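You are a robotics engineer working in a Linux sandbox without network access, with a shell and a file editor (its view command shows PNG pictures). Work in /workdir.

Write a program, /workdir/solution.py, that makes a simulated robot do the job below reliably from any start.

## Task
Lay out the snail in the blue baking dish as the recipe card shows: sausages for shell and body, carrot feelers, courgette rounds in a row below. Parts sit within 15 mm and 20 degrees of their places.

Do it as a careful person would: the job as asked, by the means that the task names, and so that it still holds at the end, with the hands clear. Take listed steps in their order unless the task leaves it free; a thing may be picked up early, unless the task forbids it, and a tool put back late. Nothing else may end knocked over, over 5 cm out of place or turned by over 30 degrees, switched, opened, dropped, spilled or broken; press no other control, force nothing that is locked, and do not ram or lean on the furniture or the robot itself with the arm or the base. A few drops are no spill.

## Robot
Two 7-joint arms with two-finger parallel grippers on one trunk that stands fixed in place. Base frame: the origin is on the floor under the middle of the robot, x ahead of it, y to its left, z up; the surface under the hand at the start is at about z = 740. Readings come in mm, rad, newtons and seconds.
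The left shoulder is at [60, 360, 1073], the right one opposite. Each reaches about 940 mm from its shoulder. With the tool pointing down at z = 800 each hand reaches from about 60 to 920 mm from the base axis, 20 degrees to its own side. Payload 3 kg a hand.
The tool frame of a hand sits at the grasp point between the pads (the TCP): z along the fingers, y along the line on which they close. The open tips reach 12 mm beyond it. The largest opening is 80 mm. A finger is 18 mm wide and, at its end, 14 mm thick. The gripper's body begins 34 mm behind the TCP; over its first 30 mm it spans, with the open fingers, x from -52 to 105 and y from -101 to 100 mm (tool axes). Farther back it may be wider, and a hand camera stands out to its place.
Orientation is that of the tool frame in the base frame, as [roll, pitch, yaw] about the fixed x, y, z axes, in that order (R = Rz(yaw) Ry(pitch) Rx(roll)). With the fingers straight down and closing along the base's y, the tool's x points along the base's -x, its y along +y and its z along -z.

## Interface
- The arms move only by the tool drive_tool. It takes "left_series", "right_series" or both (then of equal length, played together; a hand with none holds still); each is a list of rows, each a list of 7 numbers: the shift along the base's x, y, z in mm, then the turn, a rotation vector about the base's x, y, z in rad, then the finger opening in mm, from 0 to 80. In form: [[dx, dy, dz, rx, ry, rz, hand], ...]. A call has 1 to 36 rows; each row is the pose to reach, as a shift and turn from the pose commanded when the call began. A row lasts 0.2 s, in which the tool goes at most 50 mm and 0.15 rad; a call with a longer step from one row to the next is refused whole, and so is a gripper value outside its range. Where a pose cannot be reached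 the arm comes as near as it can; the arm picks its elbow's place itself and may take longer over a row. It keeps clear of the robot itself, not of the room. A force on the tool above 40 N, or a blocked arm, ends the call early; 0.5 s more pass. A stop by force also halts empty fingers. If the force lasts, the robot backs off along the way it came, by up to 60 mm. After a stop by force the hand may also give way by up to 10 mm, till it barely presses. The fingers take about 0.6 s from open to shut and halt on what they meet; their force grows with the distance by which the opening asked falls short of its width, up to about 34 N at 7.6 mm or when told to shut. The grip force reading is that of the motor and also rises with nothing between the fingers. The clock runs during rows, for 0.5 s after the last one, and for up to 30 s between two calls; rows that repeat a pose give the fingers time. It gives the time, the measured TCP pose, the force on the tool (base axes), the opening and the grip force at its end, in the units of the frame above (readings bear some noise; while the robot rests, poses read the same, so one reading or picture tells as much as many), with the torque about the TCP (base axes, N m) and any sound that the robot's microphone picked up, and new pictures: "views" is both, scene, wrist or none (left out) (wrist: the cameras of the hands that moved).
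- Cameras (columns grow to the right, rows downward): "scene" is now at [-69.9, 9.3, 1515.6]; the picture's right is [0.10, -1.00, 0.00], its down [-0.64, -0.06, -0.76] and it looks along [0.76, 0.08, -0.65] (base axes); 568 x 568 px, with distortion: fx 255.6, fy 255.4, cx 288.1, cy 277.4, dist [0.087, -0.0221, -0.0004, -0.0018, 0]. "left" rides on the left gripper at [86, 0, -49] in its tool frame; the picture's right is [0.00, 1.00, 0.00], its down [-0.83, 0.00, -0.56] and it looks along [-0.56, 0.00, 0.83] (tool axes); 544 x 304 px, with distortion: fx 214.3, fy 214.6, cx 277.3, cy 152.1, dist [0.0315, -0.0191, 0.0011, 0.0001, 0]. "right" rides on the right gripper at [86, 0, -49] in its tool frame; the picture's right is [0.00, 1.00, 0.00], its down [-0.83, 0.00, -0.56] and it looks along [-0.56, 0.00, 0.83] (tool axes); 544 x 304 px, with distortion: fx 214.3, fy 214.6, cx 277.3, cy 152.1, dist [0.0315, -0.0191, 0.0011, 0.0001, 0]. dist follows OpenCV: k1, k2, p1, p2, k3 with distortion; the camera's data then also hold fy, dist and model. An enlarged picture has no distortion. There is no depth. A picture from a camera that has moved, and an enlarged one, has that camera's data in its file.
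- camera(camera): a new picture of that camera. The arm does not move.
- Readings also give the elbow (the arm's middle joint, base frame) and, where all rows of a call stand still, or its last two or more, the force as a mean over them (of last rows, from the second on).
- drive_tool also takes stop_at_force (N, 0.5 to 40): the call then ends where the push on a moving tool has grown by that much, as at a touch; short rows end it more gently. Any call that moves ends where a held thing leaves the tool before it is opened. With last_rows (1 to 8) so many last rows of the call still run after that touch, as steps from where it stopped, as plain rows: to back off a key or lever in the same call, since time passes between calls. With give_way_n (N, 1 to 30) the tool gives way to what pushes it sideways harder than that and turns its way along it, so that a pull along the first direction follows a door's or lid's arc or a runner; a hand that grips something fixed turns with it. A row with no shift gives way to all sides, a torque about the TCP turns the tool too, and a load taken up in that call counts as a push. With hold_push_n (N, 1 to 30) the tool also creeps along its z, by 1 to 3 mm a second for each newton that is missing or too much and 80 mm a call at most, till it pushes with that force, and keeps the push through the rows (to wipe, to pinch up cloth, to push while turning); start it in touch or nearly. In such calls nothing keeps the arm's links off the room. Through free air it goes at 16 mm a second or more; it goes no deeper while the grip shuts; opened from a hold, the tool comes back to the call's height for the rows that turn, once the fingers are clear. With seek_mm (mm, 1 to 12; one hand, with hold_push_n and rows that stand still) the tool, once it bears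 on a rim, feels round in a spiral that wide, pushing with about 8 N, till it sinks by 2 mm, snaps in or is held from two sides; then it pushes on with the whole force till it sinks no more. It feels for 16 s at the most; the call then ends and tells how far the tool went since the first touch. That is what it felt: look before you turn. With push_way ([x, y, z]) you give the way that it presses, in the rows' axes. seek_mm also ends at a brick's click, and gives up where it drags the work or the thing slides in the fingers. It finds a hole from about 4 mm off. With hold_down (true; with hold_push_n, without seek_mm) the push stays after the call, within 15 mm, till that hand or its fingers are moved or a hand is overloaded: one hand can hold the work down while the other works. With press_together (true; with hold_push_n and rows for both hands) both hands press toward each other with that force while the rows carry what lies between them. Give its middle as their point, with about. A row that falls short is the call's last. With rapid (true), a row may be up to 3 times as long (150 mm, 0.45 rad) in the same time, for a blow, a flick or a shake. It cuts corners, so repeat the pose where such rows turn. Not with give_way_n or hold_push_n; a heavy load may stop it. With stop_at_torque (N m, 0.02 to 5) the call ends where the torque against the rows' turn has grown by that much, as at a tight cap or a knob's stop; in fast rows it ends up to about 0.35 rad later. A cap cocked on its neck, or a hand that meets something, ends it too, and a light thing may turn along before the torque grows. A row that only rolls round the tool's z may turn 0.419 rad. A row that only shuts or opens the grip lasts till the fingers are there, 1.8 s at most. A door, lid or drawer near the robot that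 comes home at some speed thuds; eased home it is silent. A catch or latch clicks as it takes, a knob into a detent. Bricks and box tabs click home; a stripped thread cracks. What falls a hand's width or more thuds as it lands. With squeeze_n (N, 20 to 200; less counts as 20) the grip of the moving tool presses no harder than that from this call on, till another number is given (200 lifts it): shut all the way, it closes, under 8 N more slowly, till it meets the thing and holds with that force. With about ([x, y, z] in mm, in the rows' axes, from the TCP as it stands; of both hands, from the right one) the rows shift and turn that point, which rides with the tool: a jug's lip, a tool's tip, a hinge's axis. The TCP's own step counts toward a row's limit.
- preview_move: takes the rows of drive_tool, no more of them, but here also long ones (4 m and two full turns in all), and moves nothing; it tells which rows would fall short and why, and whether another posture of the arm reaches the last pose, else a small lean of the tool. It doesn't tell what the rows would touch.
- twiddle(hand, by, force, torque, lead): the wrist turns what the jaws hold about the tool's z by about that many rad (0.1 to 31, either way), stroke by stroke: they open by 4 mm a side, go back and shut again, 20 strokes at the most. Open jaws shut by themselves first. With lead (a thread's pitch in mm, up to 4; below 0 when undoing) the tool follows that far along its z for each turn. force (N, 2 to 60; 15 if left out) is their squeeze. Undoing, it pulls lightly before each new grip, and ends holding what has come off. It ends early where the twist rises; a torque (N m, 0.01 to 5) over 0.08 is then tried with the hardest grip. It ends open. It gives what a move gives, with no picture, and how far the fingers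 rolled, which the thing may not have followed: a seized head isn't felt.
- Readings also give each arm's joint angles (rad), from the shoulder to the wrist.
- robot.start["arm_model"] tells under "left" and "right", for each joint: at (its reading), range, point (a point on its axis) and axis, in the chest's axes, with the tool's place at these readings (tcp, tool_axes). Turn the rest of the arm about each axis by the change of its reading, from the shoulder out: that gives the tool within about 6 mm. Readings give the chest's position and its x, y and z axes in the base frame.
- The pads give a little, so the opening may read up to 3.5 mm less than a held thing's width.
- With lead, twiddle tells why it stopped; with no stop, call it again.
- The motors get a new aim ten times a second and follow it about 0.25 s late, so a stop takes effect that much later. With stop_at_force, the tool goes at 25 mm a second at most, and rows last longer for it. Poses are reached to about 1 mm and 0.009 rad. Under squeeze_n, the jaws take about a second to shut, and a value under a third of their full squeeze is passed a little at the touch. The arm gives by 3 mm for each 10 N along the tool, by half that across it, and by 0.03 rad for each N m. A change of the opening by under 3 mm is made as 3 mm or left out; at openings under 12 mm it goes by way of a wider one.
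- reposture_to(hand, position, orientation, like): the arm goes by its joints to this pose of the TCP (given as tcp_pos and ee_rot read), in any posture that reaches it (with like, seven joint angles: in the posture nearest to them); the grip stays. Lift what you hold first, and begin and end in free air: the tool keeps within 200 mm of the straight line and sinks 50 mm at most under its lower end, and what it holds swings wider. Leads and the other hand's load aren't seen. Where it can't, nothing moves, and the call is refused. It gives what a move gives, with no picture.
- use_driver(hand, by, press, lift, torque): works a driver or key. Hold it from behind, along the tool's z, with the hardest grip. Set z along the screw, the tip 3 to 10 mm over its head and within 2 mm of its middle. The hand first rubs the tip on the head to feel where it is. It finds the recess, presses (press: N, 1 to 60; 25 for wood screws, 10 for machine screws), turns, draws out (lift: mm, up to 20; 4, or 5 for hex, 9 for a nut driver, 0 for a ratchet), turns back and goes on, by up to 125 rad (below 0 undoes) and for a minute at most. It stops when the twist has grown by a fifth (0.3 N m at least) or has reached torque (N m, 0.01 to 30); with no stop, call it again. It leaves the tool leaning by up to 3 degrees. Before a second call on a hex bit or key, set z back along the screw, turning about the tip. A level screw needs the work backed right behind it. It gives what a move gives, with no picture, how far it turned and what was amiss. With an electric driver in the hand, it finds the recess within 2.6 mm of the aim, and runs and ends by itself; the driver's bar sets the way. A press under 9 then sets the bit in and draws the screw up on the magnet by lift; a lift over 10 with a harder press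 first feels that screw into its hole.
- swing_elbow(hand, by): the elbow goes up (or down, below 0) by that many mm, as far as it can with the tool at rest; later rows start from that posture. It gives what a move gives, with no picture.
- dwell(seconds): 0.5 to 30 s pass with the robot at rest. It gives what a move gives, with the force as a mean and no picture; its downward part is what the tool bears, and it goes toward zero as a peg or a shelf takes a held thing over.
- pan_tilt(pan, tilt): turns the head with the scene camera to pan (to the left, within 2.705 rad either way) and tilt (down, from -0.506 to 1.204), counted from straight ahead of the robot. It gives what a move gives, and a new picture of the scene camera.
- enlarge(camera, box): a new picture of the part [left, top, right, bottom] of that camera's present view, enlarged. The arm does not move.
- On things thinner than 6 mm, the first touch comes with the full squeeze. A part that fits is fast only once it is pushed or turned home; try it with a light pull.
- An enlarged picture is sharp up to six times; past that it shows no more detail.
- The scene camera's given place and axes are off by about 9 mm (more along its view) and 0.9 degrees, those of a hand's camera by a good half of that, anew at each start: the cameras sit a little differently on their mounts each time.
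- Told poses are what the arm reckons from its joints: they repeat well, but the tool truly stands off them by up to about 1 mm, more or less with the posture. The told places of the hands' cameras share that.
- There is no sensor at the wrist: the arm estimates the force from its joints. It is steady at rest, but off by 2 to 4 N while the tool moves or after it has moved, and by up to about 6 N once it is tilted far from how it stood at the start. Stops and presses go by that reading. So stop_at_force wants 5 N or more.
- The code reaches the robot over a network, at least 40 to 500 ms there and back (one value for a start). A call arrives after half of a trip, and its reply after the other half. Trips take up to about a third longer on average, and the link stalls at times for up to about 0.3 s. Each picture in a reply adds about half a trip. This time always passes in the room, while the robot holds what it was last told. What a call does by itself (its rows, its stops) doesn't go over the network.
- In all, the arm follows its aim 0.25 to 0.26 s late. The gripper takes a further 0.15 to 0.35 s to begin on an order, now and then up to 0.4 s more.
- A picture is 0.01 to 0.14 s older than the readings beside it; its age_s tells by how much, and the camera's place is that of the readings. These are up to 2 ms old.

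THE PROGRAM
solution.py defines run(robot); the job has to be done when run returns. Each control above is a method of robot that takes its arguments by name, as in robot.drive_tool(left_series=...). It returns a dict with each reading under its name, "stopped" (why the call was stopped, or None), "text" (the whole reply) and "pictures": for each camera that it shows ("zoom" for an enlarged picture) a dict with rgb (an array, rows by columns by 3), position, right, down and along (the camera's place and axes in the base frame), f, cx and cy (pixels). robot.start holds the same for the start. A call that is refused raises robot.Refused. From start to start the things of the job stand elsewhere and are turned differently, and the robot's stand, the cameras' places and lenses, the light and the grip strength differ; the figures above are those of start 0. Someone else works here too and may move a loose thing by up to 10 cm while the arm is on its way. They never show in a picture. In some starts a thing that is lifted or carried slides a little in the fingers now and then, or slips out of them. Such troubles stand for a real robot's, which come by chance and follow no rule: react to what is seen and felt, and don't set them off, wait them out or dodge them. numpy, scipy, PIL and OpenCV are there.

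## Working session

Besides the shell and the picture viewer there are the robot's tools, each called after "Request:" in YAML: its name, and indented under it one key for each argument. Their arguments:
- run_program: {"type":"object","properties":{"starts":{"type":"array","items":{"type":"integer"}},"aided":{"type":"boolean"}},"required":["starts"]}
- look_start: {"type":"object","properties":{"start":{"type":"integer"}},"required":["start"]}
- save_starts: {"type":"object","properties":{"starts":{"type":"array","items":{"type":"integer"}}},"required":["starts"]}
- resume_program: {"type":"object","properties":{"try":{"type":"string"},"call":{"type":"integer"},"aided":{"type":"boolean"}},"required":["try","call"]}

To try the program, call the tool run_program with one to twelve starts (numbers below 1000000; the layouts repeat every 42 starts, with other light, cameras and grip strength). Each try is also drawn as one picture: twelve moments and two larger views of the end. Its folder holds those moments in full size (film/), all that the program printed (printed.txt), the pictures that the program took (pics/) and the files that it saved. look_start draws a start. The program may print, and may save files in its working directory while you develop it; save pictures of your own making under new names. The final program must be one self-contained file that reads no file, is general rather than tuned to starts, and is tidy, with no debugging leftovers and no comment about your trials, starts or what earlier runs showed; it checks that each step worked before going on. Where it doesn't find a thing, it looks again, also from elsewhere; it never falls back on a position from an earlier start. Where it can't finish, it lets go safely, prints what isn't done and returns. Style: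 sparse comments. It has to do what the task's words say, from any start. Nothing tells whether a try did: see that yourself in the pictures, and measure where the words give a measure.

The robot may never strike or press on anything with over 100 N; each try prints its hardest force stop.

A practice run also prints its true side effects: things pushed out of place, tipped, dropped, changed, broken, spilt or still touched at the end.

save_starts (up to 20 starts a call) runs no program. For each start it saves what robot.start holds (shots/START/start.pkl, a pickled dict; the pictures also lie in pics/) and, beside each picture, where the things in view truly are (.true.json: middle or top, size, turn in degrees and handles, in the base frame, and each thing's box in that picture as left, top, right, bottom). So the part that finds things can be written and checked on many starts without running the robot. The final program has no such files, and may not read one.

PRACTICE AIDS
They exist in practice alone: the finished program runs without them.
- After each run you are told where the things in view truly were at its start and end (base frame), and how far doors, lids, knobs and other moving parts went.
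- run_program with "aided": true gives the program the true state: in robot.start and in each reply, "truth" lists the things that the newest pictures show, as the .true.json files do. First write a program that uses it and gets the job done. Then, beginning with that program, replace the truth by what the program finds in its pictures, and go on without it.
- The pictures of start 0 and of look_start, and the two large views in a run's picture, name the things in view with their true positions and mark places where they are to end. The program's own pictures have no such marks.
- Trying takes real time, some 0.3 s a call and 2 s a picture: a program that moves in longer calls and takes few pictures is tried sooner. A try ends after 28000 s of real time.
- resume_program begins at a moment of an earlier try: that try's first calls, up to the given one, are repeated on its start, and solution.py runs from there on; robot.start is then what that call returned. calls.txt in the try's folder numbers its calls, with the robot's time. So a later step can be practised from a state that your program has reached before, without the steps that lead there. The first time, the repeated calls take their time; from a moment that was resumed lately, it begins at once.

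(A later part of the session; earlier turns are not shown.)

```bash
cd /workdir; cat src/a_geom.py src/c_arm.py src/d_plan.py
```

```text
"""Lay out the sausage snail of the recipe card in the blue baking dish. Lengths are in mm."""
import contextlib
import copy

import cv2
import numpy as np
from scipy.ndimage import binary_fill_holes, map_coordinates, uniform_filter1d
from scipy.spatial import KDTree
from scipy.spatial.transform import Rotation

TABLE_Z, BOARD_Z, FLOOR_Z, RIM_Z = 740.0, 752.0, 758.0, 792.0
UP = np.array([0.0, 0.0, 1.0])
DOWN = np.diag([-1.0, 1.0, -1.0])
TIP = 12.4

# The card's view from above, step by step: kind, middle (right of and above the dish's middle), turn in degrees.
RECIPE = [
    [("round", x, -95.3, 0) for x in (150, 100, 50, 0, -50, -100, -150)],
    [("horseshoe", -64.0, 17.8, 90), ("tight", -24.0, 34.8, -90), ("long", -85.1, 63.1, 45),
     ("long", -85.2, -27.5, 135), ("short", -4.4, 69.8, -45), ("short", -4.4, -0.5, -135)],
    [("straight", 12.5, -52.6, 0), ("straight", 85.5, -12.0, 68), ("carrot", 86.0, 71.6, 108),
     ("carrot", 137.3, 61.5, 50)],
]


# ---------------------------------------------------------------- geometry

def norm(a):
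    return np.linalg.norm(a, axis=-1)


def unit(a):
    return a / (norm(a)[..., None] + 1e-12)


def dot(a, b):
    return (a * b).sum(-1)


def rot(vector):
    vector = np.array(vector, float)
    return Rotation.from_rotvec(vector.reshape(-1, 3)).as_matrix().reshape(*vector.shape, 3)


def inverse(matrix):
    return np.swapaxes(matrix, -1, -2)


def turned(matrix, vector):
    return (matrix @ vector[..., None])[..., 0]


def rotvec(matrix):
    return Rotation.from_matrix(matrix).as_rotvec()


def rot_z(angle):
    return rot(np.multiply.outer(angle, UP))


def wrap(angle):
    return (angle + np.pi) % (2 * np.pi) - np.pi


def swing(a, b):
    """The shortest turn from direction a to direction b, as a rotation vector."""
    axis = np.cross(a, b)
    return unit(axis) * np.arctan2(norm(axis), dot(a, b))[..., None]


def rect_distance(points, hx, hy, corner=0.0):
    x, y = abs(points[..., 0]) - hx + corner, abs(points[..., 1]) - hy + corner
    return np.hypot(np.maximum(x, 0), np.maximum(y, 0)) + np.minimum(np.maximum(x, y), 0) - corner


def extrude(flat, height):
    return np.hypot(np.maximum(flat, 0), np.maximum(height, 0)) + np.minimum(np.maximum(flat, height), 0)


def rect_loop(hx, hy, corner, step):
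    """Points round a rounded rectangle, and their outward normals."""
    points, normals = [], []
    for i, signs in enumerate([(1, 1, 0), (-1, 1, 0), (-1, -1, 0), (1, -1, 0)]):
        centre = np.array([hx - corner, hy - corner, 0]) * signs
        for a in (i + np.linspace(0, 1, 7 if corner else 2)) * np.pi / 2:
            normals.append(np.array([np.cos(a), np.sin(a), 0]))
            points.append(centre + corner * normals[-1])
        start, normal, length = points[-1], normals[-1], 2 * ((hy if i % 2 else hx) - corner)
        for s in np.linspace(0, length, int(length / step) + 2)[1:-1]:
            points.append(start + s * np.cross(UP, normal))
            normals.append(normal)
    return np.array(points), np.array(normals)


def facing(normals, outward):
    return normals * np.where(dot(normals, outward) < 0, -1, 1)[:, None]


class Tube:
    """A sausage: an arc along x that bulges toward +y, with round ends."""
    colour, radius, half_height = "meat", 9.3, 9.0

    def __init__(self, bend, half_length):
        self.bend, self.half_length, self.half_angle = bend, half_length, half_length / bend
        self.hub = -bend * (1 + np.cos(self.half_angle)) / 2
        self.beads, self.tangents = self.spine(np.linspace(-half_length, half_length, 15))
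        self.bead_radius, self.bulge = self.radius, self.beads[7, 1]
        self.rocks = 2 < self.bulge < 8
        ball = unit(np.array([(x, y, z) for x in (-1, 0, 1) for y in (-1, 0, 1) for z in (-1, 0, 1) if x or y or z]))
        self.skin = (self.beads[:, None] + ball * [self.radius, self.radius, self.half_height]).reshape(-1, 3)
        self.skin = self.skin[self.distance(self.skin) > -0.6]

    def spine(self, s):
        a = np.asarray(s) / self.bend
        return (np.stack([self.bend * np.sin(a), self.hub + self.bend * np.cos(a), 0 * a], -1),
                np.stack([np.cos(a), -np.sin(a), 0 * a], -1))

    def distance(self, points):
        x, y = points[..., 0], points[..., 1] - self.hub
        a = np.clip(np.arctan2(x, y), -self.half_angle, self.half_angle)
        return np.sqrt((x - self.bend * np.sin(a)) ** 2 + (y - self.bend * np.cos(a)) ** 2
                       + points[..., 2] ** 2) - self.radius

    def grips(self):
        """Places to grip, the directions along the pads there, and their costs."""
        if self.bend < 25:
            return np.array([self.beads[7], self.beads[0] * (0, 1, 0)]), np.eye(3)[:2], np.array([0, 0.8])
        s = np.linspace(-1, 1, 13)
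        return *self.spine(s * (self.half_length - 3)), 0.4 * s ** 2 + 0.8 * s ** 6

    def drag_points(self):
        """Pairs of places on the top, for the two fingertips."""
        places = np.array([[-0.6, 0.6], [-0.85, 0.2], [-0.2, 0.85]]) * self.half_length
        return self.spine(places)[0] + self.half_height * UP

    def extent(self, centre, along, across):
        """From where to where the part reaches across a grip, between the pads."""
        beads = self.spine(np.linspace(-1, 1, 61) * self.half_length)[0] - centre[:, None]
        square = self.radius ** 2 - np.maximum(abs(dot(beads, along[:, None])) - 9, 0) ** 2
        middle, half = dot(beads, across[:, None]), np.where(square > 0, np.sqrt(abs(square)), -np.inf)
        return (middle - half).min(1), (middle + half).max(1)

    def outline(self, eye):
        sight = unit(self.beads - eye)
        side = unit(np.cross(self.tangents, sight))
        centres, normals = [self.beads, self.beads], [side, -side]
        a = np.linspace(0, np.pi, 9)[1:-1, None]
        for i, way in ((0, -1), (-1, 1)):
            centres.append(np.tile(self.beads[i], (len(a), 1)))
            normals.append(np.cos(a) * side[i] + way * np.sin(a) * np.cross(sight[i], side[i]))
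        normals = np.vstack(normals)
        points = np.vstack(centres) + self.radius * normals
        free = norm(np.cross(self.beads - eye, unit(points - eye)[:, None])).min(1) > self.radius - 0.4
        free[1::2] &= norm(points[1::2] - (0, self.hub, 0)) > 15
        return points[free], normals[free]


class Slab:
    """An upright prism on a rounded rectangle."""
    rocks = False

    def __init__(self, colour, hx, hy, corner, half_height, step=5.0):
        self.colour, self.size, self.half_height = colour, (hx, hy, corner), half_height
        self.loop, self.normals = rect_loop(hx, hy, corner, step)
        self.skin = np.vstack([self.loop + z * half_height * UP for z in (-1, 0, 1)])
        self.beads, self.bead_radius = (self.loop - 0.8 * half_height * self.normals)[::2], 1.25 * half_height

    def distance(self, points):
        return extrude(rect_distance(points, *self.size), abs(points[..., 2]) - self.half_height)

    def grips(self):
        if self.size[2]:
            return np.zeros((12, 3)), rot_z(np.arange(12) * np.pi / 12)[..., 0], np.zeros(12)
        centres = np.vstack([np.outer(np.arange(-18, 19, 6), (1, 0, 0)), np.outer((-6, -3, 0, 3, 6), (0, 1, 0))])
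        return centres, np.eye(3)[[0] * 7 + [1] * 5], norm(centres / (18, 6, 1)) ** 2 + np.repeat((0, 0.6), (7, 5))

    def drag_points(self):
        ways = rot_z(np.arange(6 if self.size[2] else 1) * np.pi / 6)[..., 0] * 0.55 * self.size[0]
        return np.stack([-ways, ways], 1) + self.half_height * UP

    def extent(self, centre, along, across):
        reach = dot(self.skin - centre[:, None], across[:, None])
        return reach.min(1), reach.max(1)

    def outline(self, eye):
        front = dot(self.loop - eye, self.normals) < 0
        points, normals = [], []
        for way in (1, -1):
            edge = self.loop + way * self.half_height * UP
            shown = front != (way * eye[2] > self.half_height)
            across = unit(np.cross(np.cross(UP, self.normals), edge - eye))
            points.append(edge[shown])
            normals.append(facing(across, self.normals + way * UP)[shown])
        flip = front != np.roll(front, 1)
        for z in (-0.5, 0, 0.5):
            edge = (self.loop + np.roll(self.loop, 1, 0))[flip] / 2 + z * self.half_height * UP
            points.append(edge)
            normals.append(facing(unit(np.cross(UP, edge - eye)), edge))
        return np.vstack(points), np.vstack(normals)


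class Dish:
    """Its origin is the middle of the rim."""
    colour, size, half_height = "blue", (135.0, 190.0, 25.0), RIM_Z - 2.5 - BOARD_Z

    def __init__(self):
        self.loop, self.normals = rect_loop(*self.size, 12.0)

    def distance(self, points):
        flat, z = rect_distance(points, *self.size), points[..., 2]
        return np.minimum(extrude(abs(flat + 0.5) - 3.5, z - 2.5), extrude(flat, z + RIM_Z - 2.5 - FLOOR_Z))

    def outline(self, eye):
        sight = unit(self.loop - eye)
        normals = facing(unit(np.cross(np.cross(UP, self.normals), sight)), self.normals)
        shown = dot(sight, self.normals) > -0.12
        return (self.loop + 2.5 * normals)[shown], normals[shown]


SHAPES = {
    "long": Tube(71.0, 44.2), "short": Tube(54.3, 31.0), "horseshoe": Tube(37.0, 46.8), "tight": Tube(20.2, 19.4),
    "straight": Tube(1e4, 38.2), "carrot": Slab("orange", 25, 6.5, 0, 6.5), "round": Slab("green", 18, 18, 18, 7),
    "board": Slab("white", 170, 430, 0, 6, 20.0), "dish": Dish(),
}
PERIOD = {"round": np.pi / 12, "straight": np.pi, "carrot": np.pi}


class Body:
    def __init__(self, kind, p=(0, 0, 0), R=np.eye(3)):
        self.kind, self.shape = kind, SHAPES[kind]
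        self.p, self.R = np.array(p, float), R
        self.flat, self.views, self.tone, self.other_tone = True, [], 0.0, 0.0
        self.known = self.suspect = self.upside_down = False
        self.searches = self.relays = self.misses = self.flips = 0

    def moved(self, p, R):
        other = copy.copy(self)
        other.p, other.R = np.array(p, float), R
        return other

    def local(self, points):
        return (points - self.p) @ self.R

    def world(self, points):
        return points @ self.R.T + self.p

    def distance(self, points):
        return self.shape.distance(self.local(points))

    @property
    def yaw(self):
        return np.arctan2(self.R[1, 0], self.R[0, 0])

    @property
    def tilt(self):
        return np.arccos(min(abs(self.R[2, 2]), 1.0))

    def face_up(self):
        """Of the poses that look alike, take the one with z uppermost."""
        if self.kind == "straight":
            y = unit(np.cross(UP, self.R[:, 0]))
            self.R = np.column_stack([self.R[:, 0], y, np.cross(self.R[:, 0], y)])
        elif self.kind == "carrot":
            self.R = max((self.R @ rot([k * np.pi / 2, 0, 0]) for k in range(4)), key=lambda R: R[2, 2])
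        elif self.R[2, 2] < 0:
            self.R = self.R @ DOWN

    def offset(self, other):
        """How far apart two poses of a part are, in mm and rad."""
        period = PERIOD.get(self.kind, 2 * np.pi)
        turn = abs((self.yaw - other.yaw + period / 2) % period - period / 2)
        return norm(self.p - other.p), 0.0 if self.kind == "round" else turn


class World:
    """The table with the board, the dish, the card that leans behind them, and the parts."""
    CARD_FOOT, CARD_MIDDLE, CARD_HALF, CARD_LEAN = 198.0, 17.0, 218.0, 0.34

    def __init__(self, x, y, yaw):
        self.dish = Body("dish", (x, y, RIM_Z - 2.5), rot_z(yaw))
        self.board = Body("board", (x, y, BOARD_Z - 6), rot_z(yaw))
        self.parts = [Body(slot[0]) for step in RECIPE for slot in step]

    def goal(self, slot):
        kind, right, above, turn = slot
        p = self.dish.world(np.array([above, -right, 0.0]))
        p[2] = FLOOR_Z + SHAPES[kind].half_height
        return Body(kind, p, rot_z(self.dish.yaw + np.radians(turn - 90)))

    def level(self, points):
        on_board = rect_distance(self.board.local(points), *self.board.shape.size) < 0
        in_dish = rect_distance(self.dish.local(points), *Dish.size) < 0
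        return np.where(in_dish, FLOOR_Z, np.where(on_board, BOARD_Z, TABLE_Z))

    def behind_card(self, local):
        return (local[..., 0] - self.CARD_FOOT - self.CARD_LEAN * (local[..., 2] + 6)) / np.hypot(1, self.CARD_LEAN)

    def card_distance(self, points):
        local = self.board.local(points)
        return extrude(-self.behind_card(local), abs(local[..., 1] - self.CARD_MIDDLE) - self.CARD_HALF) - 3

    def fixed_distance(self, points):
        return np.minimum.reduce([points[..., 2] - TABLE_Z, self.board.distance(points), self.dish.distance(points),
                                  self.card_distance(points)])

    def others(self, skip=None):
        return [part for part in self.parts if part.known and part is not skip]

    def contents(self):
        return [part for part in self.others() if self.level(part.p) == FLOOR_Z]

    def part_distance(self, points, skip=None):
        result = np.full(points.shape[:-1], 60.0)
        x, y = np.ascontiguousarray(points[..., 0]), np.ascontiguousarray(points[..., 1])
        low = points[..., 2] < 815
        for part in self.others(skip):
            near = low & (abs(x - part.p[0]) < 85) & (abs(y - part.p[1]) < 85)
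            result[near] = np.minimum(result[near], part.distance(points[near]))
        return result

    def distance(self, points, skip=None):
        return np.minimum(self.fixed_distance(points), self.part_distance(points, skip))

    def hidden(self, eye, points):
        """Whether the board's edge, the dish's wall or the card stands between the eye and the points."""
        def sight_at(z):
            return points + (eye - points) * ((z - points[:, 2]) / (eye[2] - points[:, 2]))[:, None]
        board = (points[:, 2] < BOARD_Z - 0.5) & (self.board.distance(sight_at(BOARD_Z)) < 1)
        foot, rim = (rect_distance(self.dish.local(q), *Dish.size) for q in (points, sight_at(RIM_Z)))
        wall = (points[:, 2] < RIM_Z - 8) & ((foot * rim < 0) | (abs(rim) < 6))
        a, b = self.board.local(points), self.board.local(eye)
        depth_a, depth_b = self.behind_card(a), self.behind_card(b)
        crossing = a[:, 1] + (b[1] - a[:, 1]) * depth_a / np.maximum(depth_a - depth_b, 1e-6)
        return board | wall | ((depth_a > 0) & (abs(crossing - self.CARD_MIDDLE) < self.CARD_HALF))


def finger_points(opening):
    """The outline of both fingers in the tool frame: a block at the tip, flaring out toward the hand."""
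    one = [(x, y, z) for x in (-9, -3, 3, 9) for y, z in
           ((0, TIP), (7, TIP), (14, TIP), (14, 7), (14, 2), (14, -3), (17.5, -9), (21, -15), (24.5, -21), (29, -29))]
    one = np.array(one + [(x, 0, 5) for x in (-9, 9)], float)
    one = one + np.multiply.outer(np.asarray(opening) / 2, (0, 1, 0))[..., None, :]
    return np.concatenate([one, one * (1, -1, 1)], -2)


HAND_POINTS = np.vstack([rect_loop(30, 101, 0, 16)[0] - 34 * UP, rect_loop(52, 101, 0, 40)[0] - 62 * UP,
< truncated lines 347-484 >
...up the first posture again at the place of rest."""
        try:
            self.travel(world, self.rest, DOWN)
        except Mishap:
            self.move((np.array([*self.p[:2], self.rest[2]]), self.R))
        with contextlib.suppress(self.robot.Refused):
            self.read(self.robot.reposture_to(hand=self.name, position=self.rest.tolist(),
                                              orientation=[np.pi, 0, np.pi],
                                              like=list(self.robot.start[self.name + "_joint angles"])))
        self.aim_p, self.aim_R, self.tangled = self.p, self.R, False

    def look(self, world, p, turn=0.0, lean=0.0):
        """A view from that place or a nearer one; turn and outward lean count from the way from the shoulder."""
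        way = unit((p - self.shoulder) * (1, 1, 0))
        R = tool_frame(np.arctan2(way[1], way[0]) + self.side * np.clip(turn, -3.2, 1.3), lean * np.cross(way, UP))
        for p in p - np.arange(0, norm((p - self.shoulder)[:2]) - 340, 10)[:, None] * way:
            if self.slack(p, R) > 15 and world.card_distance(carried(self.outline(), p, R)).min() > 20:
                break
        self.travel(world, p, R, look=True)
        return self.view


# ---------------------------------------------------------------- planning

BARRED = 1e3
RELEASE, WIDE_RELEASE, HOVER = 4.0, 14.0, 50.0
SKEWS = np.radians([-42, -21, 0, 21, 42])
MEETING = np.array([600.0, 0.0, 925.0])


class Options:
    """Candidates, as named arrays of one length."""

    def __init__(self, **fields):
        vars(self).update(fields)

    def __len__(self):
        return self.cost.size

    def __getitem__(self, index):
        return Options(**{name: value[index] for name, value in vars(self).items()})

    def best(self, count=None):
        order = np.argsort(self.cost, kind="stable")
        return self[order[self.cost[order] < BARRED][:count]]

    def distinct(self, *keys):
        """The first candidate of each group whose keys round to the same numbers."""
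        return self[np.sort(np.unique(np.column_stack(keys).round() + 0.0, axis=0, return_index=True)[1])]


def product(*lists):
    return [grid.ravel() for grid in np.meshgrid(*lists, indexing="ij")]


def cramp(room, comfort, least, scale):
    """A cost that grows as the room falls under what is comfortable, and bars less than the least."""
    return (np.maximum(comfort - room, 0) / scale) ** 2 + 3 * BARRED * (room < least)


def headroom(world, points):
    return (points[..., 2] - world.level(points)).min(-1)


def finger_cost(world, p, R, opening, skip, least=1.2):
    points = carried(finger_points(opening), p, R)
    return (cramp(world.distance(points + 3 * UP, skip).min(-1), 5.0, least, 2.0)
            + cramp(headroom(world, points), 1.8, 0.6, 1.5))


def hand_cost(world, p, R, skip=None):
    return cramp(world.distance(carried(HAND_POINTS, p, R), skip).min(-1), 12, 4, 7)


def arm_cost(arm, p, R):
    lean = np.arccos(np.minimum(-R[..., 2, 2], 1))
    return cramp(arm.slack(p, R), 25, 5, 18) + 2.5 * lean ** 2 + np.clip(6 * arm.overreach(p, R), 0, 2.5)


def grasps(world, part, skews=(0.0,), quick=False):
    """Tool poses that grip the part, with its pose in the tool frame (held_p, held_R) once the pads have squared it."""
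    centre, along, cost = part.shape.grips()
    i, roll, skew, pitch = product(np.arange(len(cost)), np.radians([0] if quick else [0, -6, 6, -12, 12]), skews,
                                   np.radians(np.arange(-42, 43, 7)))
    centre, along, cost = centre[i], along[i], cost[i] + 8 * roll ** 2 + 3 * abs(skew) + 6 * skew ** 2
    squared, pivot = rot_z(skew) @ part.R, part.world(centre)
    tangent, face = turned(squared, along), turned(squared, np.cross(UP, along))
    y = turned(rot(roll[:, None] * tangent), unit(np.cross(UP, tangent)))
    z = turned(rot(pitch[:, None] * y), unit(y * y[:, 2:] - UP))
    R = np.stack([np.cross(y, z), y, z], -1)
    low, high = part.shape.extent(centre, along, turned(inverse(squared), y))
    first, last = part.shape.extent(centre, np.where(skew[:, None], R[..., 0], tangent) @ part.R, y @ part.R)
    width, spread, middle = high - low, last - first, pivot + (first + last)[:, None] / 2 * y
    place = middle - (low + high)[:, None] / 2 * y - turned(squared, centre)
    tube = isinstance(part.shape, Tube)
    settling = swing(facing(face, y), y) * (not tube)
    jammed = (width > 26) | (world.distance(carried(part.shape.skin[::3], place + 2 * UP, squared), part).min(-1) < -2)
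    cost = cost + 8 * norm(settling) ** 2 + BARRED * (norm(settling) > np.where(width < 25, 0.8, 0.3))
    cost = cost + BARRED * ((spread > 64) | (jammed & (skew != 0)))

    i = np.flatnonzero(cost < BARRED)
    depth, gap = product([4.5, 1.5], [4.5]) if quick else product([6.5, 4.5, 3, 1.5, 0, -1.5], [7, 4.5, 2.5])
    p = middle[i, None] + (depth - TIP)[:, None] * z[i, None]
    opening, slant = spread[i, None] + 2 * gap, abs(dot(z, tangent))[i, None]
    bite = depth * np.sqrt(1 - slant ** 2) + 5 * slant if tube else depth + 2.5 + 0 * slant
    cost = (cost[i, None] + cramp(bite, 6.5, 1, 3.2) + cramp(gap, 7, 0, 4)
            + finger_cost(world, p, R[i, None], opening, part))
    pick = np.arange(len(i)), cost.argmin(1)
    found = Options(p=p[pick], R=R[i], opening=opening[pick], cost=cost[pick], width=width[i], along=along[i],
                    skew=skew[i], held_p=place[i] - p[pick], held_R=(rot(settling) @ squared)[i]).best()
    found = found[np.tile(np.arange(len(found)), 2)]
    found.R[:len(found) // 2] *= (-1, -1, 1)
    found.cost = found.cost + hand_cost(world, found.p, found.R)
    found.held_p, found.held_R = turned(inverse(found.R), found.held_p), inverse(found.R) @ found.held_R
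    return found.best()


def resting(world, shape, p, R, held_p, held_R, opening):
    """The tool's places lifted or lowered till the part, or else a fingertip, is down; and the fall that is left."""
    part = headroom(world, carried(shape.skin[::2], p + turned(R, held_p), R @ held_R))
    down = np.minimum(part, headroom(world, carried(finger_points(opening), p, R)) - 1.0)
    return p - down[..., None] * UP, part - down


def layings(world, arm, part, goal, options, shifts, count):
    """The best tool poses (to_p, to_R) that lay the part at the goal, shifted a little where room is short."""
    i, turn = product(np.arange(len(options)), np.arange(0, 6.28, PERIOD.get(part.kind, 7)))
    options = options[i]
    options.to_R = rot_z(turn) @ goal.R @ inverse(options.held_R)
    options.to_p = goal.p - turned(options.to_R, options.held_p)
    options.cost = options.cost + arm_cost(arm, options.to_p, options.to_R)
    options = options.best()
    options = options.distinct(options.to_R.reshape(-1, 9) * 14, (options.to_p - goal.p) / 2)[:count]
    options.to_p, fall = resting(world, part.shape, options.to_p, options.to_R, options.held_p, options.held_R,
                                 options.width + RELEASE)
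    options.cost = options.cost + cramp(-fall, -1, -7, 3) + hand_cost(world, options.to_p, options.to_R, part)
    options = options.best()
    skin = goal.world(part.shape.skin) + shifts[:, None]
    room = world.part_distance(skin, part).min(-1)
    cost = (finger_cost(world, options.to_p[:, None] + shifts, options.to_R[:, None], options.width[:, None] + RELEASE,
                        part, -1.5) + (norm(shifts) / 4.5) ** 2 + cramp(room, 3.5, -0.5, 2))
    options.to_p, options.cost = options.to_p + shifts[cost.argmin(1)], options.cost + cost.min(1)
    return options.best()


def disc(radius, step):
    x, y = product(*[np.arange(-radius, radius + 0.1, step)] * 2)
    points = np.stack([x, y, 0 * x], -1)
    return points[norm(points) < radius + step / 2]


def levelled(options, share):
    """Tool orientations at yaw 0 that close level and level the part by that share; and the cost of the rest."""
    tangent = turned(options.held_R, options.along)
    pitch = wrap(2 * np.arctan2(tangent[:, 2], tangent[:, 0])) / 2
    return DOWN @ rot(np.outer(share * pitch, (0, 1, 0))), 3 * (1 - share) * abs(pitch)


def relay_cost(part, options):
    """What it adds to a grasp's cost to set the part down on an open surface."""
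    costs = []
    for share in (1.0, 0.5):
        R, cost = levelled(options, share)
        bottom = carried(part.shape.skin[::2], turned(R, options.held_p), R @ options.held_R)[..., 2].min(-1)
        hand, finger = ((points @ inverse(R))[..., 2].min(-1) - bottom for points in (HAND_POINTS, finger_points(20)))
        costs.append(cost + cramp(hand, 14, 6, 7) + cramp(finger, 0, -6, 3) + 1.5 * np.arccos(-R[:, 2, 2]) ** 2)
    return np.minimum(*costs)


def relays(world, arm, part, grasp, taker, goal):
    """Tool poses that set the held part down in the open, where the taker's arm gets it easily."""
    x, y = product(np.arange(-140, 141, 20), np.arange(-400, 401, 20))
    spots = world.board.world(np.stack([x, y, 0 * x], -1))
    spots[:, 2] = world.level(spots) + part.shape.half_height
    spots = spots[world.distance(spots + 60 * UP) > 25]
    askew = grasp.held_R[0, 1, 2]
    tipping = (0.42 if part.kind == "round" else 0.32) * np.sign(askew) * (abs(askew) > 0.4)  # so that it falls flat
    i, yaw, share, roll = product(np.arange(len(spots)), np.arange(12) * np.pi / 6, [1.0, 0.5, 0.0], list({0, tipping}))
    options, opening = grasp[np.zeros(len(i), int)], grasp.width + WIDE_RELEASE
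    R, slanting = levelled(options, share)
    R = options.to_R = rot_z(yaw) @ rot(np.outer(roll, (1, 0, 0))) @ R
    p = options.to_p = spots[i] - turned(R, options.held_p)
    slots = np.array([world.goal(slot).p for step in RECIPE for slot in step])
    options.cost = (arm_cost(arm, p, R) + cramp(-norm((spots - taker.shoulder)[:, :2]), -740, -np.inf, 35)[i]
                    + cramp(world.part_distance(spots, part), 55, 12, 30)[i] + 0.002 * norm(p - arm.p)
                    + cramp(norm(spots[:, None] - slots).min(1), 50 if goal else 90, 0, 50 if goal else 30)[i]
                    + 0.1 * norm(rotvec(R @ arm.R.T)) + slanting + 25 * (roll != tipping))
    options = options.best(3000)
    options.to_p, fall = resting(world, part.shape, options.to_p, options.to_R, options.held_p, options.held_R, opening)
    p, R = options.to_p, options.to_R
    skin = carried(part.shape.skin[::2], p + turned(R, options.held_p), R @ options.held_R)
    edge = -rect_distance(world.board.local(skin), *world.board.shape.size).max(-1)
    wall = abs(rect_distance(world.dish.local(skin), *Dish.size)).min(-1) - 4
    room = np.minimum.reduce([world.part_distance(skin, part).min(-1), wall - 6, edge + 12])
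    options.cost = (options.cost + cramp(room, 28, 4, 12) + BARRED * (edge < 0) + cramp(-fall, -1, -12, 3)
                    + hand_cost(world, p, R, part) + finger_cost(world, p, R, opening, part))
    return options.best()


def meeting_frame(arm):
    quarter = -arm.side * np.pi / 2
    return tool_frame(quarter, (quarter, 0, 0))


def takeovers(world, taker, part, hold, p, R):
    """Grasps from its other side, of a part that the other hand holds out at that pose."""
    options = grasps(world, part.moved(p, np.eye(3)), quick=True)
    options.opening, options.R = options.width + 11, R @ hold.held_R @ DOWN @ inverse(options.held_R)
    options.p = p + turned(R, hold.held_p) - turned(options.R, options.held_p)
    fingers = carried(finger_points(options.opening), options.p, options.R)
    room = KDTree(carried(finger_points(hold.width[0] + 2 * RELEASE), p, R)).query(fingers)[0].min(-1)
    lowest = carried(HAND_POINTS, options.p - HOVER * options.R[..., 2], options.R)[..., 2].min(-1)
    options.cost = (options.cost + cramp(room, 12, 6, 2.5) + cramp(-options.R[..., 2] @ R[:, 2], 1, 0.85, 0.1)
                    + cramp(lowest - RIM_Z, 20, 8, 12) + 0.5 * taker.angles(options.p, options.R)[2] ** 2
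                    + relay_cost(part, options))
    return options.best()


def dragged(part, options, share):
    """The tool's poses once that share of the drags is done."""
    turn = rot_z(share * options.turn)
    return part.p + np.multiply.outer(share, options.shift) + turned(turn, options.p - part.p), turn @ options.R


def drags(world, arm, part):
    """Ways to slide a flat part by a shift and a turn, under both fingertips; the tool starts at p, R."""
    shifts, shares = disc(70, 10), np.linspace(0, 1, 7)
    i, turn = product(np.arange(len(shifts)), [0] if part.kind == "round" else np.radians(np.arange(-48, 49, 8)))
    skin = carried(part.shape.skin[::2] @ part.R.T, part.p + shares[:, None, None] * shifts[i],
                   rot_z(np.outer(shares, turn)))
    room = world.distance(skin + 3 * UP, part).min(-1)
    outside = rect_distance(world.board.local(skin), *world.board.shape.size).min(-1)
    free = (room.min(0) > np.minimum(room[0], 2) - 1) & (outside[-1] < np.maximum(outside[0], 50))
    free &= (world.level(skin[-1]) == world.level(part.p)).all(-1)

    pairs = part.world(part.shape.drag_points())
    move, k, pitch, flip = product(np.flatnonzero(free), np.arange(len(pairs)),
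                                   [0, -0.25, 0.25, -0.45, 0.45, -0.6, 0.6, -0.72, 0.72], [1, -1])
    span = flip[:, None] * (pairs[k, 1] - pairs[k, 0])
    R = tool_frame(np.arctan2(-span[:, 0], span[:, 1]), pitch[:, None] * unit(span))
    p = pairs[k].mean(1) - TIP * R[..., 2] + 9 * np.sign(R[:, 2, :1].round(2)) * R[..., 0]
    options = Options(p=p, R=R, opening=norm(span) - 14, shift=shifts[i[move]], turn=turn[move], move=move)
    options.cost = 1 + norm(options.shift) / 80 + abs(options.turn) / 1.5

    def tip_cost(p, R):
        return cramp(world.distance(carried(finger_points(options.opening), p, R), part).min(-1), 3, 0.5, 2)

    for cost in (lambda p, R: arm_cost(arm, p, R), lambda p, R: hand_cost(world, p, R, part), tip_cost):
        if options:
            options.cost = options.cost + 0.5 * np.max([cost(*dragged(part, options, s)) for s in shares[::2]], 0)
            options = options.best()
    return options.distinct(options.move) if options else options


def freeing_cost(world, arm, part, quick=False):
    """The cost of taking the part up and setting it down in the open."""
    options = grasps(world, part, SKEWS, quick)
    options.cost = options.cost + arm_cost(arm, options.p, options.R)
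    options = options.best()
    return (options.cost + relay_cost(part, options)).min() if options else BARRED


def best_drag(world, arm, part, limit):
    """The drag after which the part is easiest to take, if that costs less than the limit in all."""
    best, pose = None, (part.p, part.R)
    for drag in drags(world, arm, part):
        if drag.cost < limit - 1:
            part.p, part.R = pose[0] + drag.shift, rot_z(drag.turn) @ pose[1]
            cost = drag.cost + freeing_cost(world, arm, part, quick=True)
            if cost < limit:
                best, limit = drag, cost
    part.p, part.R = pose
    return best
```

```bash
cd /workdir; cat src/e_job.py
```

```text
# ---------------------------------------------------------------- the job

# Where a hand looks from: ahead of, outward of and above the board's middle; the tool's turn and lean.
SURVEY = [(-60, 20, 184, 1.2, 0), (-70, 60, 254, 0.3, 0), (-30, 130, 254, -1.3, 0), (-200, 290, 214, 0, -0.2),
          (-10, 330, 184, 0, 0), (-50, 420, 184, -1.3, 0), (80, 370, 184, -2.8, 0.25)]
SLOTS = [slot for step in RECIPE for slot in step]
ASIDE = (105.0, 25.0)  # right of the shell: where a pale sausage is compared with the laid ones, in the same light


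class Job:
    def __init__(self, robot):
        self.robot, self.world, self.dish_moved, self.doubted = robot, None, False, set()
        self.arms = [Arm(robot, "left", 1), Arm(robot, "right", -1)]
        self.laid, self.tries, self.last, self.troubles = {}, dict.fromkeys(SLOTS, 0), None, 0

    def attempt(self, step, *arguments):
        """Do a step; if it goes wrong, say so and give False."""
        try:
            step(*arguments)
            return True
        except (Mishap, self.robot.Refused, ValueError, IndexError) as trouble:
            if isinstance(trouble, (ValueError, IndexError)): debug(_tb.format_exc())
            print(f"Trouble: {trouble}.")
            self.troubles += 1
            return False

    def park(self, arm):
        if arm.at(arm.rest, DOWN):
            return
        if self.world:
            arm.travel(self.world, arm.rest, DOWN)
        elif arm.move((arm.rest, DOWN)):
            raise Mishap(f"the {arm.name} hand can't move aside")

    def use(self, arm):
        self.park(self.arms[arm is self.arms[0]])
        if arm.tangled and not arm.load:
            debug("   untangle", arm.name)
            arm.untangle(self.world)

    def nearest_arm(self, p):
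        return min(self.arms, key=lambda arm: norm(arm.shoulder - p))

    # ------------------------------------------------------------ looking

    def find_dish(self):
        for arm in self.arms:
            self.park(arm)
        for pan, tilt in ((None, None), (0.0, 0.8), (0.3, 0.65), (-0.3, 0.65), (0.0, 0.5)):
            reply = self.robot.camera(camera="scene") if pan is None else self.robot.pan_tilt(pan=pan, tilt=tilt)
            place = spot_dish(View(reply["pictures"]["scene"], Camera()))
            if place:
                return place
        raise Mishap("the blue dish isn't in sight")

    def look_over(self, arm, stations, twist=0.0):
        self.use(arm)
        board = self.world.board
        return [arm.look(self.world, board.world(np.array([ahead, arm.side * outward, above])), turn + twist, lean)
                for ahead, outward, above, turn, lean in stations]

    def survey(self, stations=SURVEY, twist=0.0):
        first, second = sorted(self.arms, key=lambda arm: arm.at(arm.rest, DOWN))
        return self.look_over(first, stations, twist) + self.look_over(second, stations, twist)

    def begin(self):
        self.world = world = World(*self.find_dish())
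        views = self.survey()
        calibrate(world, views)
        if agreement(world, world.dish, views)[0] < 0.6:
            raise Mishap("the dish isn't where it seemed to be")
        detect(world, views)
        refine(world, views)
        for part, pale in paleness(world, world.parts, views).items():
            part.suspect = part.shape.rocks and pale > 0.16
            if pale > 0.1: debug(f"   survey: {part.kind} {part.p} pale {pale:.2f}")

    def follow_dish(self):
        """Find the dish anew; what lies in it has gone with it."""
        world, old = self.world, self.world.dish
        x, y, yaw = self.find_dish()
        world.dish = old.moved((x, y, old.p[2]), rot_z(yaw))
        views = self.survey(SURVEY[:3])
        adjust(world, [world.dish], views, (30, 20, 12, 8, 5, 3, 2), sliding)
        for part in world.others():
            if rect_distance(old.local(part.p), *Dish.size) < 0:
                part.p, part.R = world.dish.world(old.local(part.p)), world.dish.R @ old.R.T @ part.R
                part.views = []
        review(world, views)
        self.dish_moved = False

    def look_round(self, p, twist):
        arm = self.nearest_arm(p)
        self.use(arm)
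        return [arm.look(self.world, np.array([p[0], p[1], z]), turn - twist)
                for z, turn in ((880, 0.9), (930, -0.3), (880, -1.5))]

    def locate(self):
        """Find what is missing: first round the place where it was, then everywhere."""
        if self.dish_moved:
            self.follow_dish()
        for part in self.world.parts:
            if not part.known and part.searches < 3:
                if part.p.any():
                    review(self.world, self.look_round(part.p, 0.3 * part.searches))
                if not part.known:
                    twist = (-0.4, 0.4, -0.8)[part.searches]
                    for other in self.world.parts:
                        other.searches += 1
                    review(self.world, self.survey(twist=twist))
        for part in self.world.others():
            part.searches = 0

    def check_dish(self, arm):
        """Where the hand's view casts doubt on the dish's place, look from higher up."""
        if not dish_stands(self.world, [arm.view]) and not contents_stand(self.world, arm.view):
            debug("   dish in doubt")
            pose = arm.aim_p, arm.aim_R
            self.confirm_dish(self.look_over(arm, SURVEY[:2]))
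            arm.travel(self.world, *pose, look=True)

    def confirm_dish(self, views):
        self.dish_moved = not dish_stands(self.world, views)
        if self.dish_moved:
            raise Mishap("the dish has moved")

    def check_parts(self, view):
        """Track the parts in a new view; gives those that don't lie as they were thought to."""
        changed = set()
        for part in self.world.others():
            before = part.moved(part.p, part.R)
            part.known = track(self.world, part, [view])
            shift, turn = part.offset(before)
            if not part.known or shift > 2.5: debug(f"   track {part.kind} {before.p} known {part.known} {shift:.1f} {turn:.2f}")
            if not part.known or shift > 4 or turn > 0.12:
                changed.add(part)
        return changed

    # ------------------------------------------------------------ handling

    def approach(self, arm, part, p, R, opening):
        """Hover, look once more, and go down to the pose by feel; gives the shift that the look called for."""
        self.use(arm)
        arm.grip, before = float(np.clip(opening, 0, 80)), part.moved(part.p, part.R)
        arm.travel(self.world, p - HOVER * R[:, 2], R, look=True)
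        self.check_dish(arm)
        rechecked, self.doubted = self.doubted, self.check_parts(arm.view)
        if self.doubted - rechecked:
            raise Mishap("something seems to have moved")
        for other in self.doubted:
            other.known = True
        shift = part.world(before.local(p)) - p
        if abs(arm.opening - arm.grip) > 2:
            arm.set_grip(arm.grip)
        hover = p + shift - HOVER * R[:, 2], R
        if arm.move(hover, (p + shift, R), stop_at_force=8) and norm(arm.p - p - shift) > 3:
            debug("   stop at", arm.p, "for", p + shift)
            arm.move(hover)
            part.known = False
            raise Mishap(f"the fingers met something above the {part.kind}")
        return shift

    def withdraw(self, arm):
        back = arm.aim_p - 32 * arm.aim_R[:, 2]
        if arm.move((back, arm.aim_R), (back + 40 * UP, arm.aim_R), look=True):
            arm.see()

    def pick(self, arm, part, grasp):
        self.approach(arm, part, grasp.p, grasp.R, grasp.opening)
        self.shut_on(arm, part, grasp)

    def shut_on(self, arm, part, grasp):
        arm.set_grip(0)
        if abs(grasp.width - arm.opening - 2) > 2: debug(f"   opening {arm.opening:.1f} for {grasp.width:.1f}")
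        if not 0.6 * grasp.width - 1 < arm.opening < grasp.width + 4 + 20 * abs(grasp.skew):
            arm.set_grip(grasp.opening)
            self.withdraw(arm)
            part.known = False
            raise Mishap(f"the fingers didn't shut on the {part.kind}")
        arm.load, arm.hold, part.views = part, grasp[None], []
        arm.hold.cost = np.zeros(1)

    def reach(self, arm, options):
        """The grasps that this arm can get to."""
        options = options[:]
        hover = carried(HAND_POINTS, options.p - HOVER * options.R[..., 2], options.R)
        options.cost = (options.cost + arm_cost(arm, options.p, options.R) + 0.3 * arm.at(arm.rest, DOWN)
                        + cramp(self.world.card_distance(hover).min(-1), 12, 4, 7)
                        + 0.04 * abs(arm.angles(options.p, options.R)[1] - arm.angles(arm.p, arm.R)[1]))
        return options.best()

    def plan(self, part, goal, skews=(0.0,)):
        """Ways to move the part, cheapest first: cost, arm, grasp, and whether it goes straight to the goal."""
        plans, every = [], grasps(self.world, part, skews)
        for arm in self.arms:
            options = self.reach(arm, every)
            if not options:
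                continue
            direct = goal and layings(self.world, arm, part, goal, options[options.skew == 0], disc(6, 3), 300)
            if direct:
                plans.append((direct.cost[0], arm, direct[0], True))
            options.cost = options.cost + relay_cost(part, options) + 2.5 + 3 * part.relays
            options = options.best()
            if options:
                plans.append((options.cost[0], arm, options[0], False))
        return sorted(plans, key=lambda plan: plan[0])

    def relay(self, arm, goal):
        """Where to set the held part down in the open, best placed for going on to the goal."""
        world, part = self.world, arm.load
        options = relays(world, arm, part, arm.hold, self.nearest_arm(goal.p) if goal else arm, goal)
        if not options:
            raise Mishap(f"there is no room for the {part.kind}")
        if goal:
            options = options.distinct(options.to_R[:, :2, 0] * 1.5, options.to_p[:, :2] / 90)[:6]
            pose = part.p, part.R
            for k in range(len(options)):
                self.release_at(part, options.to_p[k], options.to_R[k], arm.hold)
                options.cost[k] += min([plan[0] for plan in self.plan(part, goal) if plan[3]] + [30])
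            part.p, part.R = pose
            debug("   relay costs", options.cost)
        return options.best()[0]

    def release_at(self, part, p, R, hold):
        part.p, part.R = p + R @ hold.held_p[0], R @ hold.held_R[0]
        part.face_up()
        adopt(part, laid_flat(self.world, part))

    def check_hold(self, arm):
        """See in the hand's last view how the part lies between the fingers."""
        world, part, hold = self.world, arm.load, arm.hold
        part.p, part.R = arm.p + arm.R @ hold.held_p[0], arm.R @ hold.held_R[0]
        if part.relays < 3:
            fit_held(world, part, arm.view)
        _d = (part.p - arm.p) @ arm.R - hold.held_p[0], np.degrees(rotvec(arm.R.T @ part.R @ hold.held_R[0].T))
        if norm(_d[0]) > 1 or norm(_d[1]) > 2: debug(f"   held {agreement(world, part, [arm.view])[0]:.2f}", *_d, arm.opening)
        if arm.opening < 4:
            raise Mishap(f"the {part.kind} has slipped out")
        hold.held_p, hold.held_R = ((part.p - arm.p) @ arm.R)[None], (arm.R.T @ part.R)[None]

    def carry(self, arm, goal, direct):
        """Lay the held part at the goal, or else in the open."""
        world, part, hold = self.world, arm.load, arm.hold
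        aims = direct and layings(world, arm, part, goal, hold, disc(8, 2), 50)
        aim = aims[0] if aims else self.relay(arm, goal)
        arm.travel(world, aim.to_p + HOVER * UP, aim.to_R, look=True)
        if not self.dish_moved:
            self.check_dish(arm)
        self.check_hold(arm)
        gap = RELEASE if aims else WIDE_RELEASE
        if aims:
            aims = layings(world, arm, part, goal, hold, disc(8, 2), 50)
            if aims:
                aim = aims[0]
                if aim.cost > 1.5: debug(f"   aim cost {aim.cost:.1f} shift", aim.to_p + aim.to_R @ aim.held_p - goal.p)
            elif norm(rotvec(hold.held_R[0] @ aim.held_R.T)) > 0.26 or norm(hold.held_p[0] - aim.held_p) > 5:
                part.relays += 1
                return self.carry(arm, goal, False)
        R = aim.to_R
        p = resting(world, part.shape, aim.to_p, R, hold.held_p[0], hold.held_R[0], aim.width + gap)[0]
        if norm(p + HOVER * UP - arm.p) > 15 or norm(rotvec(R @ arm.R.T)) > 0.15:
            arm.travel(world, p + HOVER * UP, R)
        stop = arm.move((p + HOVER * UP, R), (p - 1.0 * UP, R), stop_at_force=6)
        if stop and (abs(arm.p[2] - p[2]) > 1.5 or "as much as" not in stop): debug("   set-down stop", arm.p - p, stop[:75] if "as much as" not in stop else "")
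        if stop and (arm.p[2] > p[2] + 9 or arm.opening < 4):
            raise Mishap(f"the {part.kind} didn't come down")
        self.let_go(arm, gap)
        self.check_parts(arm.view)

    def let_go(self, arm, gap):
        self.release_at(arm.load, arm.p, arm.R, arm.hold)
        arm.load, width = None, min(arm.hold.width[0], arm.opening + 3.5)
        arm.set_grip(max(width, arm.opening + 1) + gap)
        self.withdraw(arm)

    def drag(self, arm, part, drag):
        shift = self.approach(arm, part, drag.p + 6 * UP, drag.R, drag.opening)
        arm.move((drag.p + shift - 3 * UP, drag.R), stop_at_force=5)
        places, frames = dragged(part, drag, np.r_[np.zeros(4), np.linspace(0, 1, 24)])
        arm.follow(places + arm.aim_p - places[0], frames, hold_push_n=7, push_way=[0, 0, -1])
        arm.move((arm.p + 15 * UP, arm.R))
        self.withdraw(arm)
        part.p, part.R, part.known = part.p + drag.shift, rot_z(drag.turn) @ part.R, False

    def shift(self, parts, goal):
        """Bring one of the parts to the goal or nearer to that end; with no goal, out of the way."""
        best = None
        for part in parts:
            plans = self.plan(part, goal)
            if plans and (not best or plans[0][0] < best[0] - 1):
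                best = *plans[0], part
            if best and best[0] < 2:
                break
        part = self.last = best[4] if best else parts[0]
        if not best or best[0] > 9 or part.misses > 1:
            arm = self.nearest_arm(part.p)
            now = freeing_cost(self.world, arm, part)
            drag = part.flat and now > 7 - 3 * part.misses and best_drag(self.world, arm, part, now + 2 * part.misses)
            if drag:
                debug(f"  drag {part.kind} {part.p} {np.degrees(part.yaw):.0f} now {now:.1f} cost {drag.cost:.1f} by {drag.shift} {np.degrees(drag.turn):.0f}")
                part.misses = 0
                return self.drag(arm, part, drag)
            plans = self.plan(part, goal, SKEWS)
            if not plans:
                return self.make_room(part, goal)
            best = *plans[0], part
        _, arm, grasp, direct, part = best
        debug(f"  {arm.name} takes {part.kind} {part.p} tilt {np.degrees(part.tilt):.0f} cost {best[0]:.1f} direct {direct} lean {np.degrees(np.arccos(-grasp.R[2, 2])):.0f}")
        doubtful = part.tilt > 0.3 and (part.shape.rocks or part.tilt > 1.1)
        part.misses += 1
        self.pick(arm, part, grasp)
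        part.misses, part.relays = 0, part.relays + (not direct)
        self.carry(arm, goal, direct)
        part.known &= not doubtful

    def hand_over(self, giver, taker):
        """The hands face each other, and the taker grips the part from its other side."""
        world, part = self.world, giver.load
        giver.travel(world, giver.aim_p + HOVER * UP, giver.aim_R, look=True)
        self.check_hold(giver)
        giver.travel(world, MEETING, meeting_frame(giver))
        options = takeovers(world, taker, part, giver.hold, giver.p, giver.R)
        if not options:
            raise Mishap(f"the {taker.name} hand has no room on the {part.kind}")
        grasp = options[0]
        debug(f"   takeover cost {grasp.cost:.1f} width {grasp.width:.1f}", grasp.p, grasp.held_p)
        taker.grip = grasp.opening
        try:
            taker.travel(world, grasp.p - 1.4 * HOVER * grasp.R[:, 2], grasp.R)
            if taker.move((grasp.p, grasp.R), stop_at_force=8) and norm(taker.p - grasp.p) > 3:
                self.withdraw(taker)
                raise Mishap(f"the {taker.name} hand didn't get to the {part.kind}")
            self.shut_on(taker, part, grasp)
            giver.load = None
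            giver.set_grip(giver.hold.width[0] + 2 * RELEASE)
            self.withdraw(giver)
        finally:
            self.park(taker if giver.load else giver)
            giver.tangled = taker.tangled = True

    def turn_over(self, part, goal):
        """Bring a sausage's browned side up, and set it down at the goal or in the open."""
        part.flips, self.last = part.flips + 1, part
        part.upside_down = part.flips < 4
        plans, every = [], grasps(self.world, part)
        for giver, taker in (self.arms, self.arms[::-1]):
            options = self.reach(giver, every)
            options = options.distinct(options.along * 20, options.held_R[:, 2] * 3)
            for k in range(min(len(options), 30)):
                taken = takeovers(self.world, taker, part, options[k:k + 1], MEETING, meeting_frame(giver))
                if taken:
                    plans.append((options.cost[k] + taken.cost[0], giver, taker, options[k]))
        cost, giver, taker, grasp = min(plans, key=lambda plan: plan[0], default=(BARRED, None, None, None))
        debug(f"  turn over {part.kind} {part.p} cost {cost:.1f}", giver and giver.name, grasp and grasp.held_p)
        if not part.flat or cost > 10:
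            return self.shift([part], goal)
        if taker.tangled:
            self.use(taker)
        self.pick(giver, part, grasp)
        self.hand_over(giver, taker)
        part.upside_down, part.other_tone = False, part.tone
        self.carry(taker, goal, True)

    def make_room(self, part, goal):
        """Take a neighbour away from a part that can't be gripped."""
        skin = part.world(part.shape.skin)
        crowd = [other for other in self.world.others(part)
                 if other not in self.laid.values() and other.distance(skin).min() < 30]
        if not goal or not crowd:
            part.known = False
            raise Mishap(f"the {part.kind} can't be gripped")
        self.shift(crowd, None)

    def recover(self):
        """Get the hands empty and off the work."""
        for arm in self.arms:
            for _ in range(3):
                if not arm.load:
                    break
                arm.set_grip(0)
                if arm.opening < 4:
                    self.release_at(arm.load, arm.p, arm.R, arm.hold)
                    arm.load.known, arm.load = False, None
                    break
                if arm.tangled:
                    self.attempt(arm.untangle, self.world)
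                if self.dish_moved:
                    self.attempt(self.follow_dish)
                self.attempt(self.carry, arm, None, False)
            if arm.load:
                arm.move((np.array([*arm.p[:2], TABLE_Z]), arm.R), stop_at_force=6)
                part = arm.load
                self.let_go(arm, WIDE_RELEASE)
                part.known = False
            if arm.tangled and self.world:
                self.attempt(arm.untangle, self.world)

    # ------------------------------------------------------------ the recipe

    def in_place(self, part, slot, strict=False):
        shift, turn = part.offset(self.world.goal(slot))
        far, askew = (9, 11) if strict else (12.5, 16)
        return part.known and part.tilt < 0.2 and shift < far and np.degrees(turn) < askew

    def advance(self, slot):
        """Take one step toward filling the slot, unless it is filled or no part is left for it."""
        self.locate()
        world, goal = self.world, self.world.goal(slot)
        strict = not self.laid.pop(slot, None) and self.tries[slot] < 4
        free = [part for part in world.others() if part not in self.laid.values()]
        parts = sorted((part for part in free if part.kind == goal.kind), key=lambda part: norm(part.p - goal.p))
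        begun = [part for part in parts if norm(part.p - goal.p) < 30] or [part for part in parts if part is self.last]
        parts = begun[:1] or [part for part in parts if not part.suspect][:3] or parts[:1]
        aside = world.goal((goal.kind, *ASIDE, slot[3]))
        if parts and parts[0].upside_down:
            self.tries[slot] = 0
            self.turn_over(parts[0], aside)
        elif parts and parts[0].suspect:
            if world.level(parts[0].p) != FLOOR_Z and self.tries[slot] < 5:
                return self.shift(parts, aside)
            self.tries[slot], parts[0].relays, parts[0].suspect = 0, 0, False
            self.inspect()
        elif parts and self.in_place(parts[0], slot, strict):
            self.laid[slot] = parts[0]
        elif parts:
            if self.tries[slot] > 0: debug(f"{slot} try {self.tries[slot] + 1}")
            skin = goal.world(goal.shape.skin)
            blockers = [part for part in free if part is not parts[0] and part.distance(skin).min() < 14]
            self.shift(blockers or parts, None if blockers else goal)

    def fill(self, slot):
        while self.tries[slot] < 14 and self.troubles < 40:
            if not self.attempt(self.advance, slot):
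                self.recover()
            if slot in self.laid or all(part.kind != slot[0] or part.searches >= 3 or part in self.laid.values()
                                        for part in self.world.parts):
                return
            self.tries[slot] += 1

    def missing(self, slots=SLOTS):
        return [slot for slot in slots if slot not in self.laid or not self.in_place(self.laid[slot], slot)]

    def inspect(self):
        views = self.survey(SURVEY[:3])
        self.confirm_dish(views)
        adjust(self.world, [self.world.dish], views, (8, 5, 3, 2), sliding)
        for part in self.world.contents():
            chosen = best_views(part, views, least=0.4)
            if len(chosen) > 1:
                found, quality = fit(self.world, part, chosen, (6, 4, 3, 2), part)
                adopt(part, found)
                part.known = quality > 0.55
        for part, pale in paleness(self.world, self.world.contents(), views).items():
            part.tone, paler = pale, pale > max(0.3, part.other_tone - 0.15)
            part.suspect = part.upside_down = paler and part.shape.rocks and part.flips < 4
            if pale > 0.1: debug(f"   inspection: {part.kind} {part.p} pale {pale:.2f}")
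        self.laid = {slot: part for slot, part in self.laid.items() if not part.upside_down}
        self.locate()

    def work(self):
        for _ in range(3):
            if self.attempt(self.begin):
                break
            self.recover()
        else:
            return
        slots = []
        for step in RECIPE:
            slots += step
            for _ in range(3):
                for slot in slots + step:
                    self.fill(slot)
                if self.attempt(self.inspect) and not self.missing(slots):
                    break
                debug("inspection:", self.missing(slots))
                self.recover()
                for part in self.world.parts:
                    part.searches = min(part.searches, 2)


def run(robot):
    job = Job(robot)
    try:
        job.work()
    finally:
        job.recover()
        for arm in job.arms:
            job.attempt(job.park, arm)
    debug("END", " ".join(f"{slot[0][:2]}:{part.offset(job.world.goal(slot))[0]:.0f}/{np.degrees(part.offset(job.world.goal(slot))[1]):.0f}" for slot, part in job.laid.items()), "DISH", job.world.dish.p[0], job.world.dish.p[1], job.world.dish.yaw)
    for kind, right, above, _ in job.missing():
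        print(f"Not done: the {kind} {right:.0f} mm right of and {above:.0f} mm above the dish's middle.")
    if not job.missing():
        print("The snail is laid out.")
```

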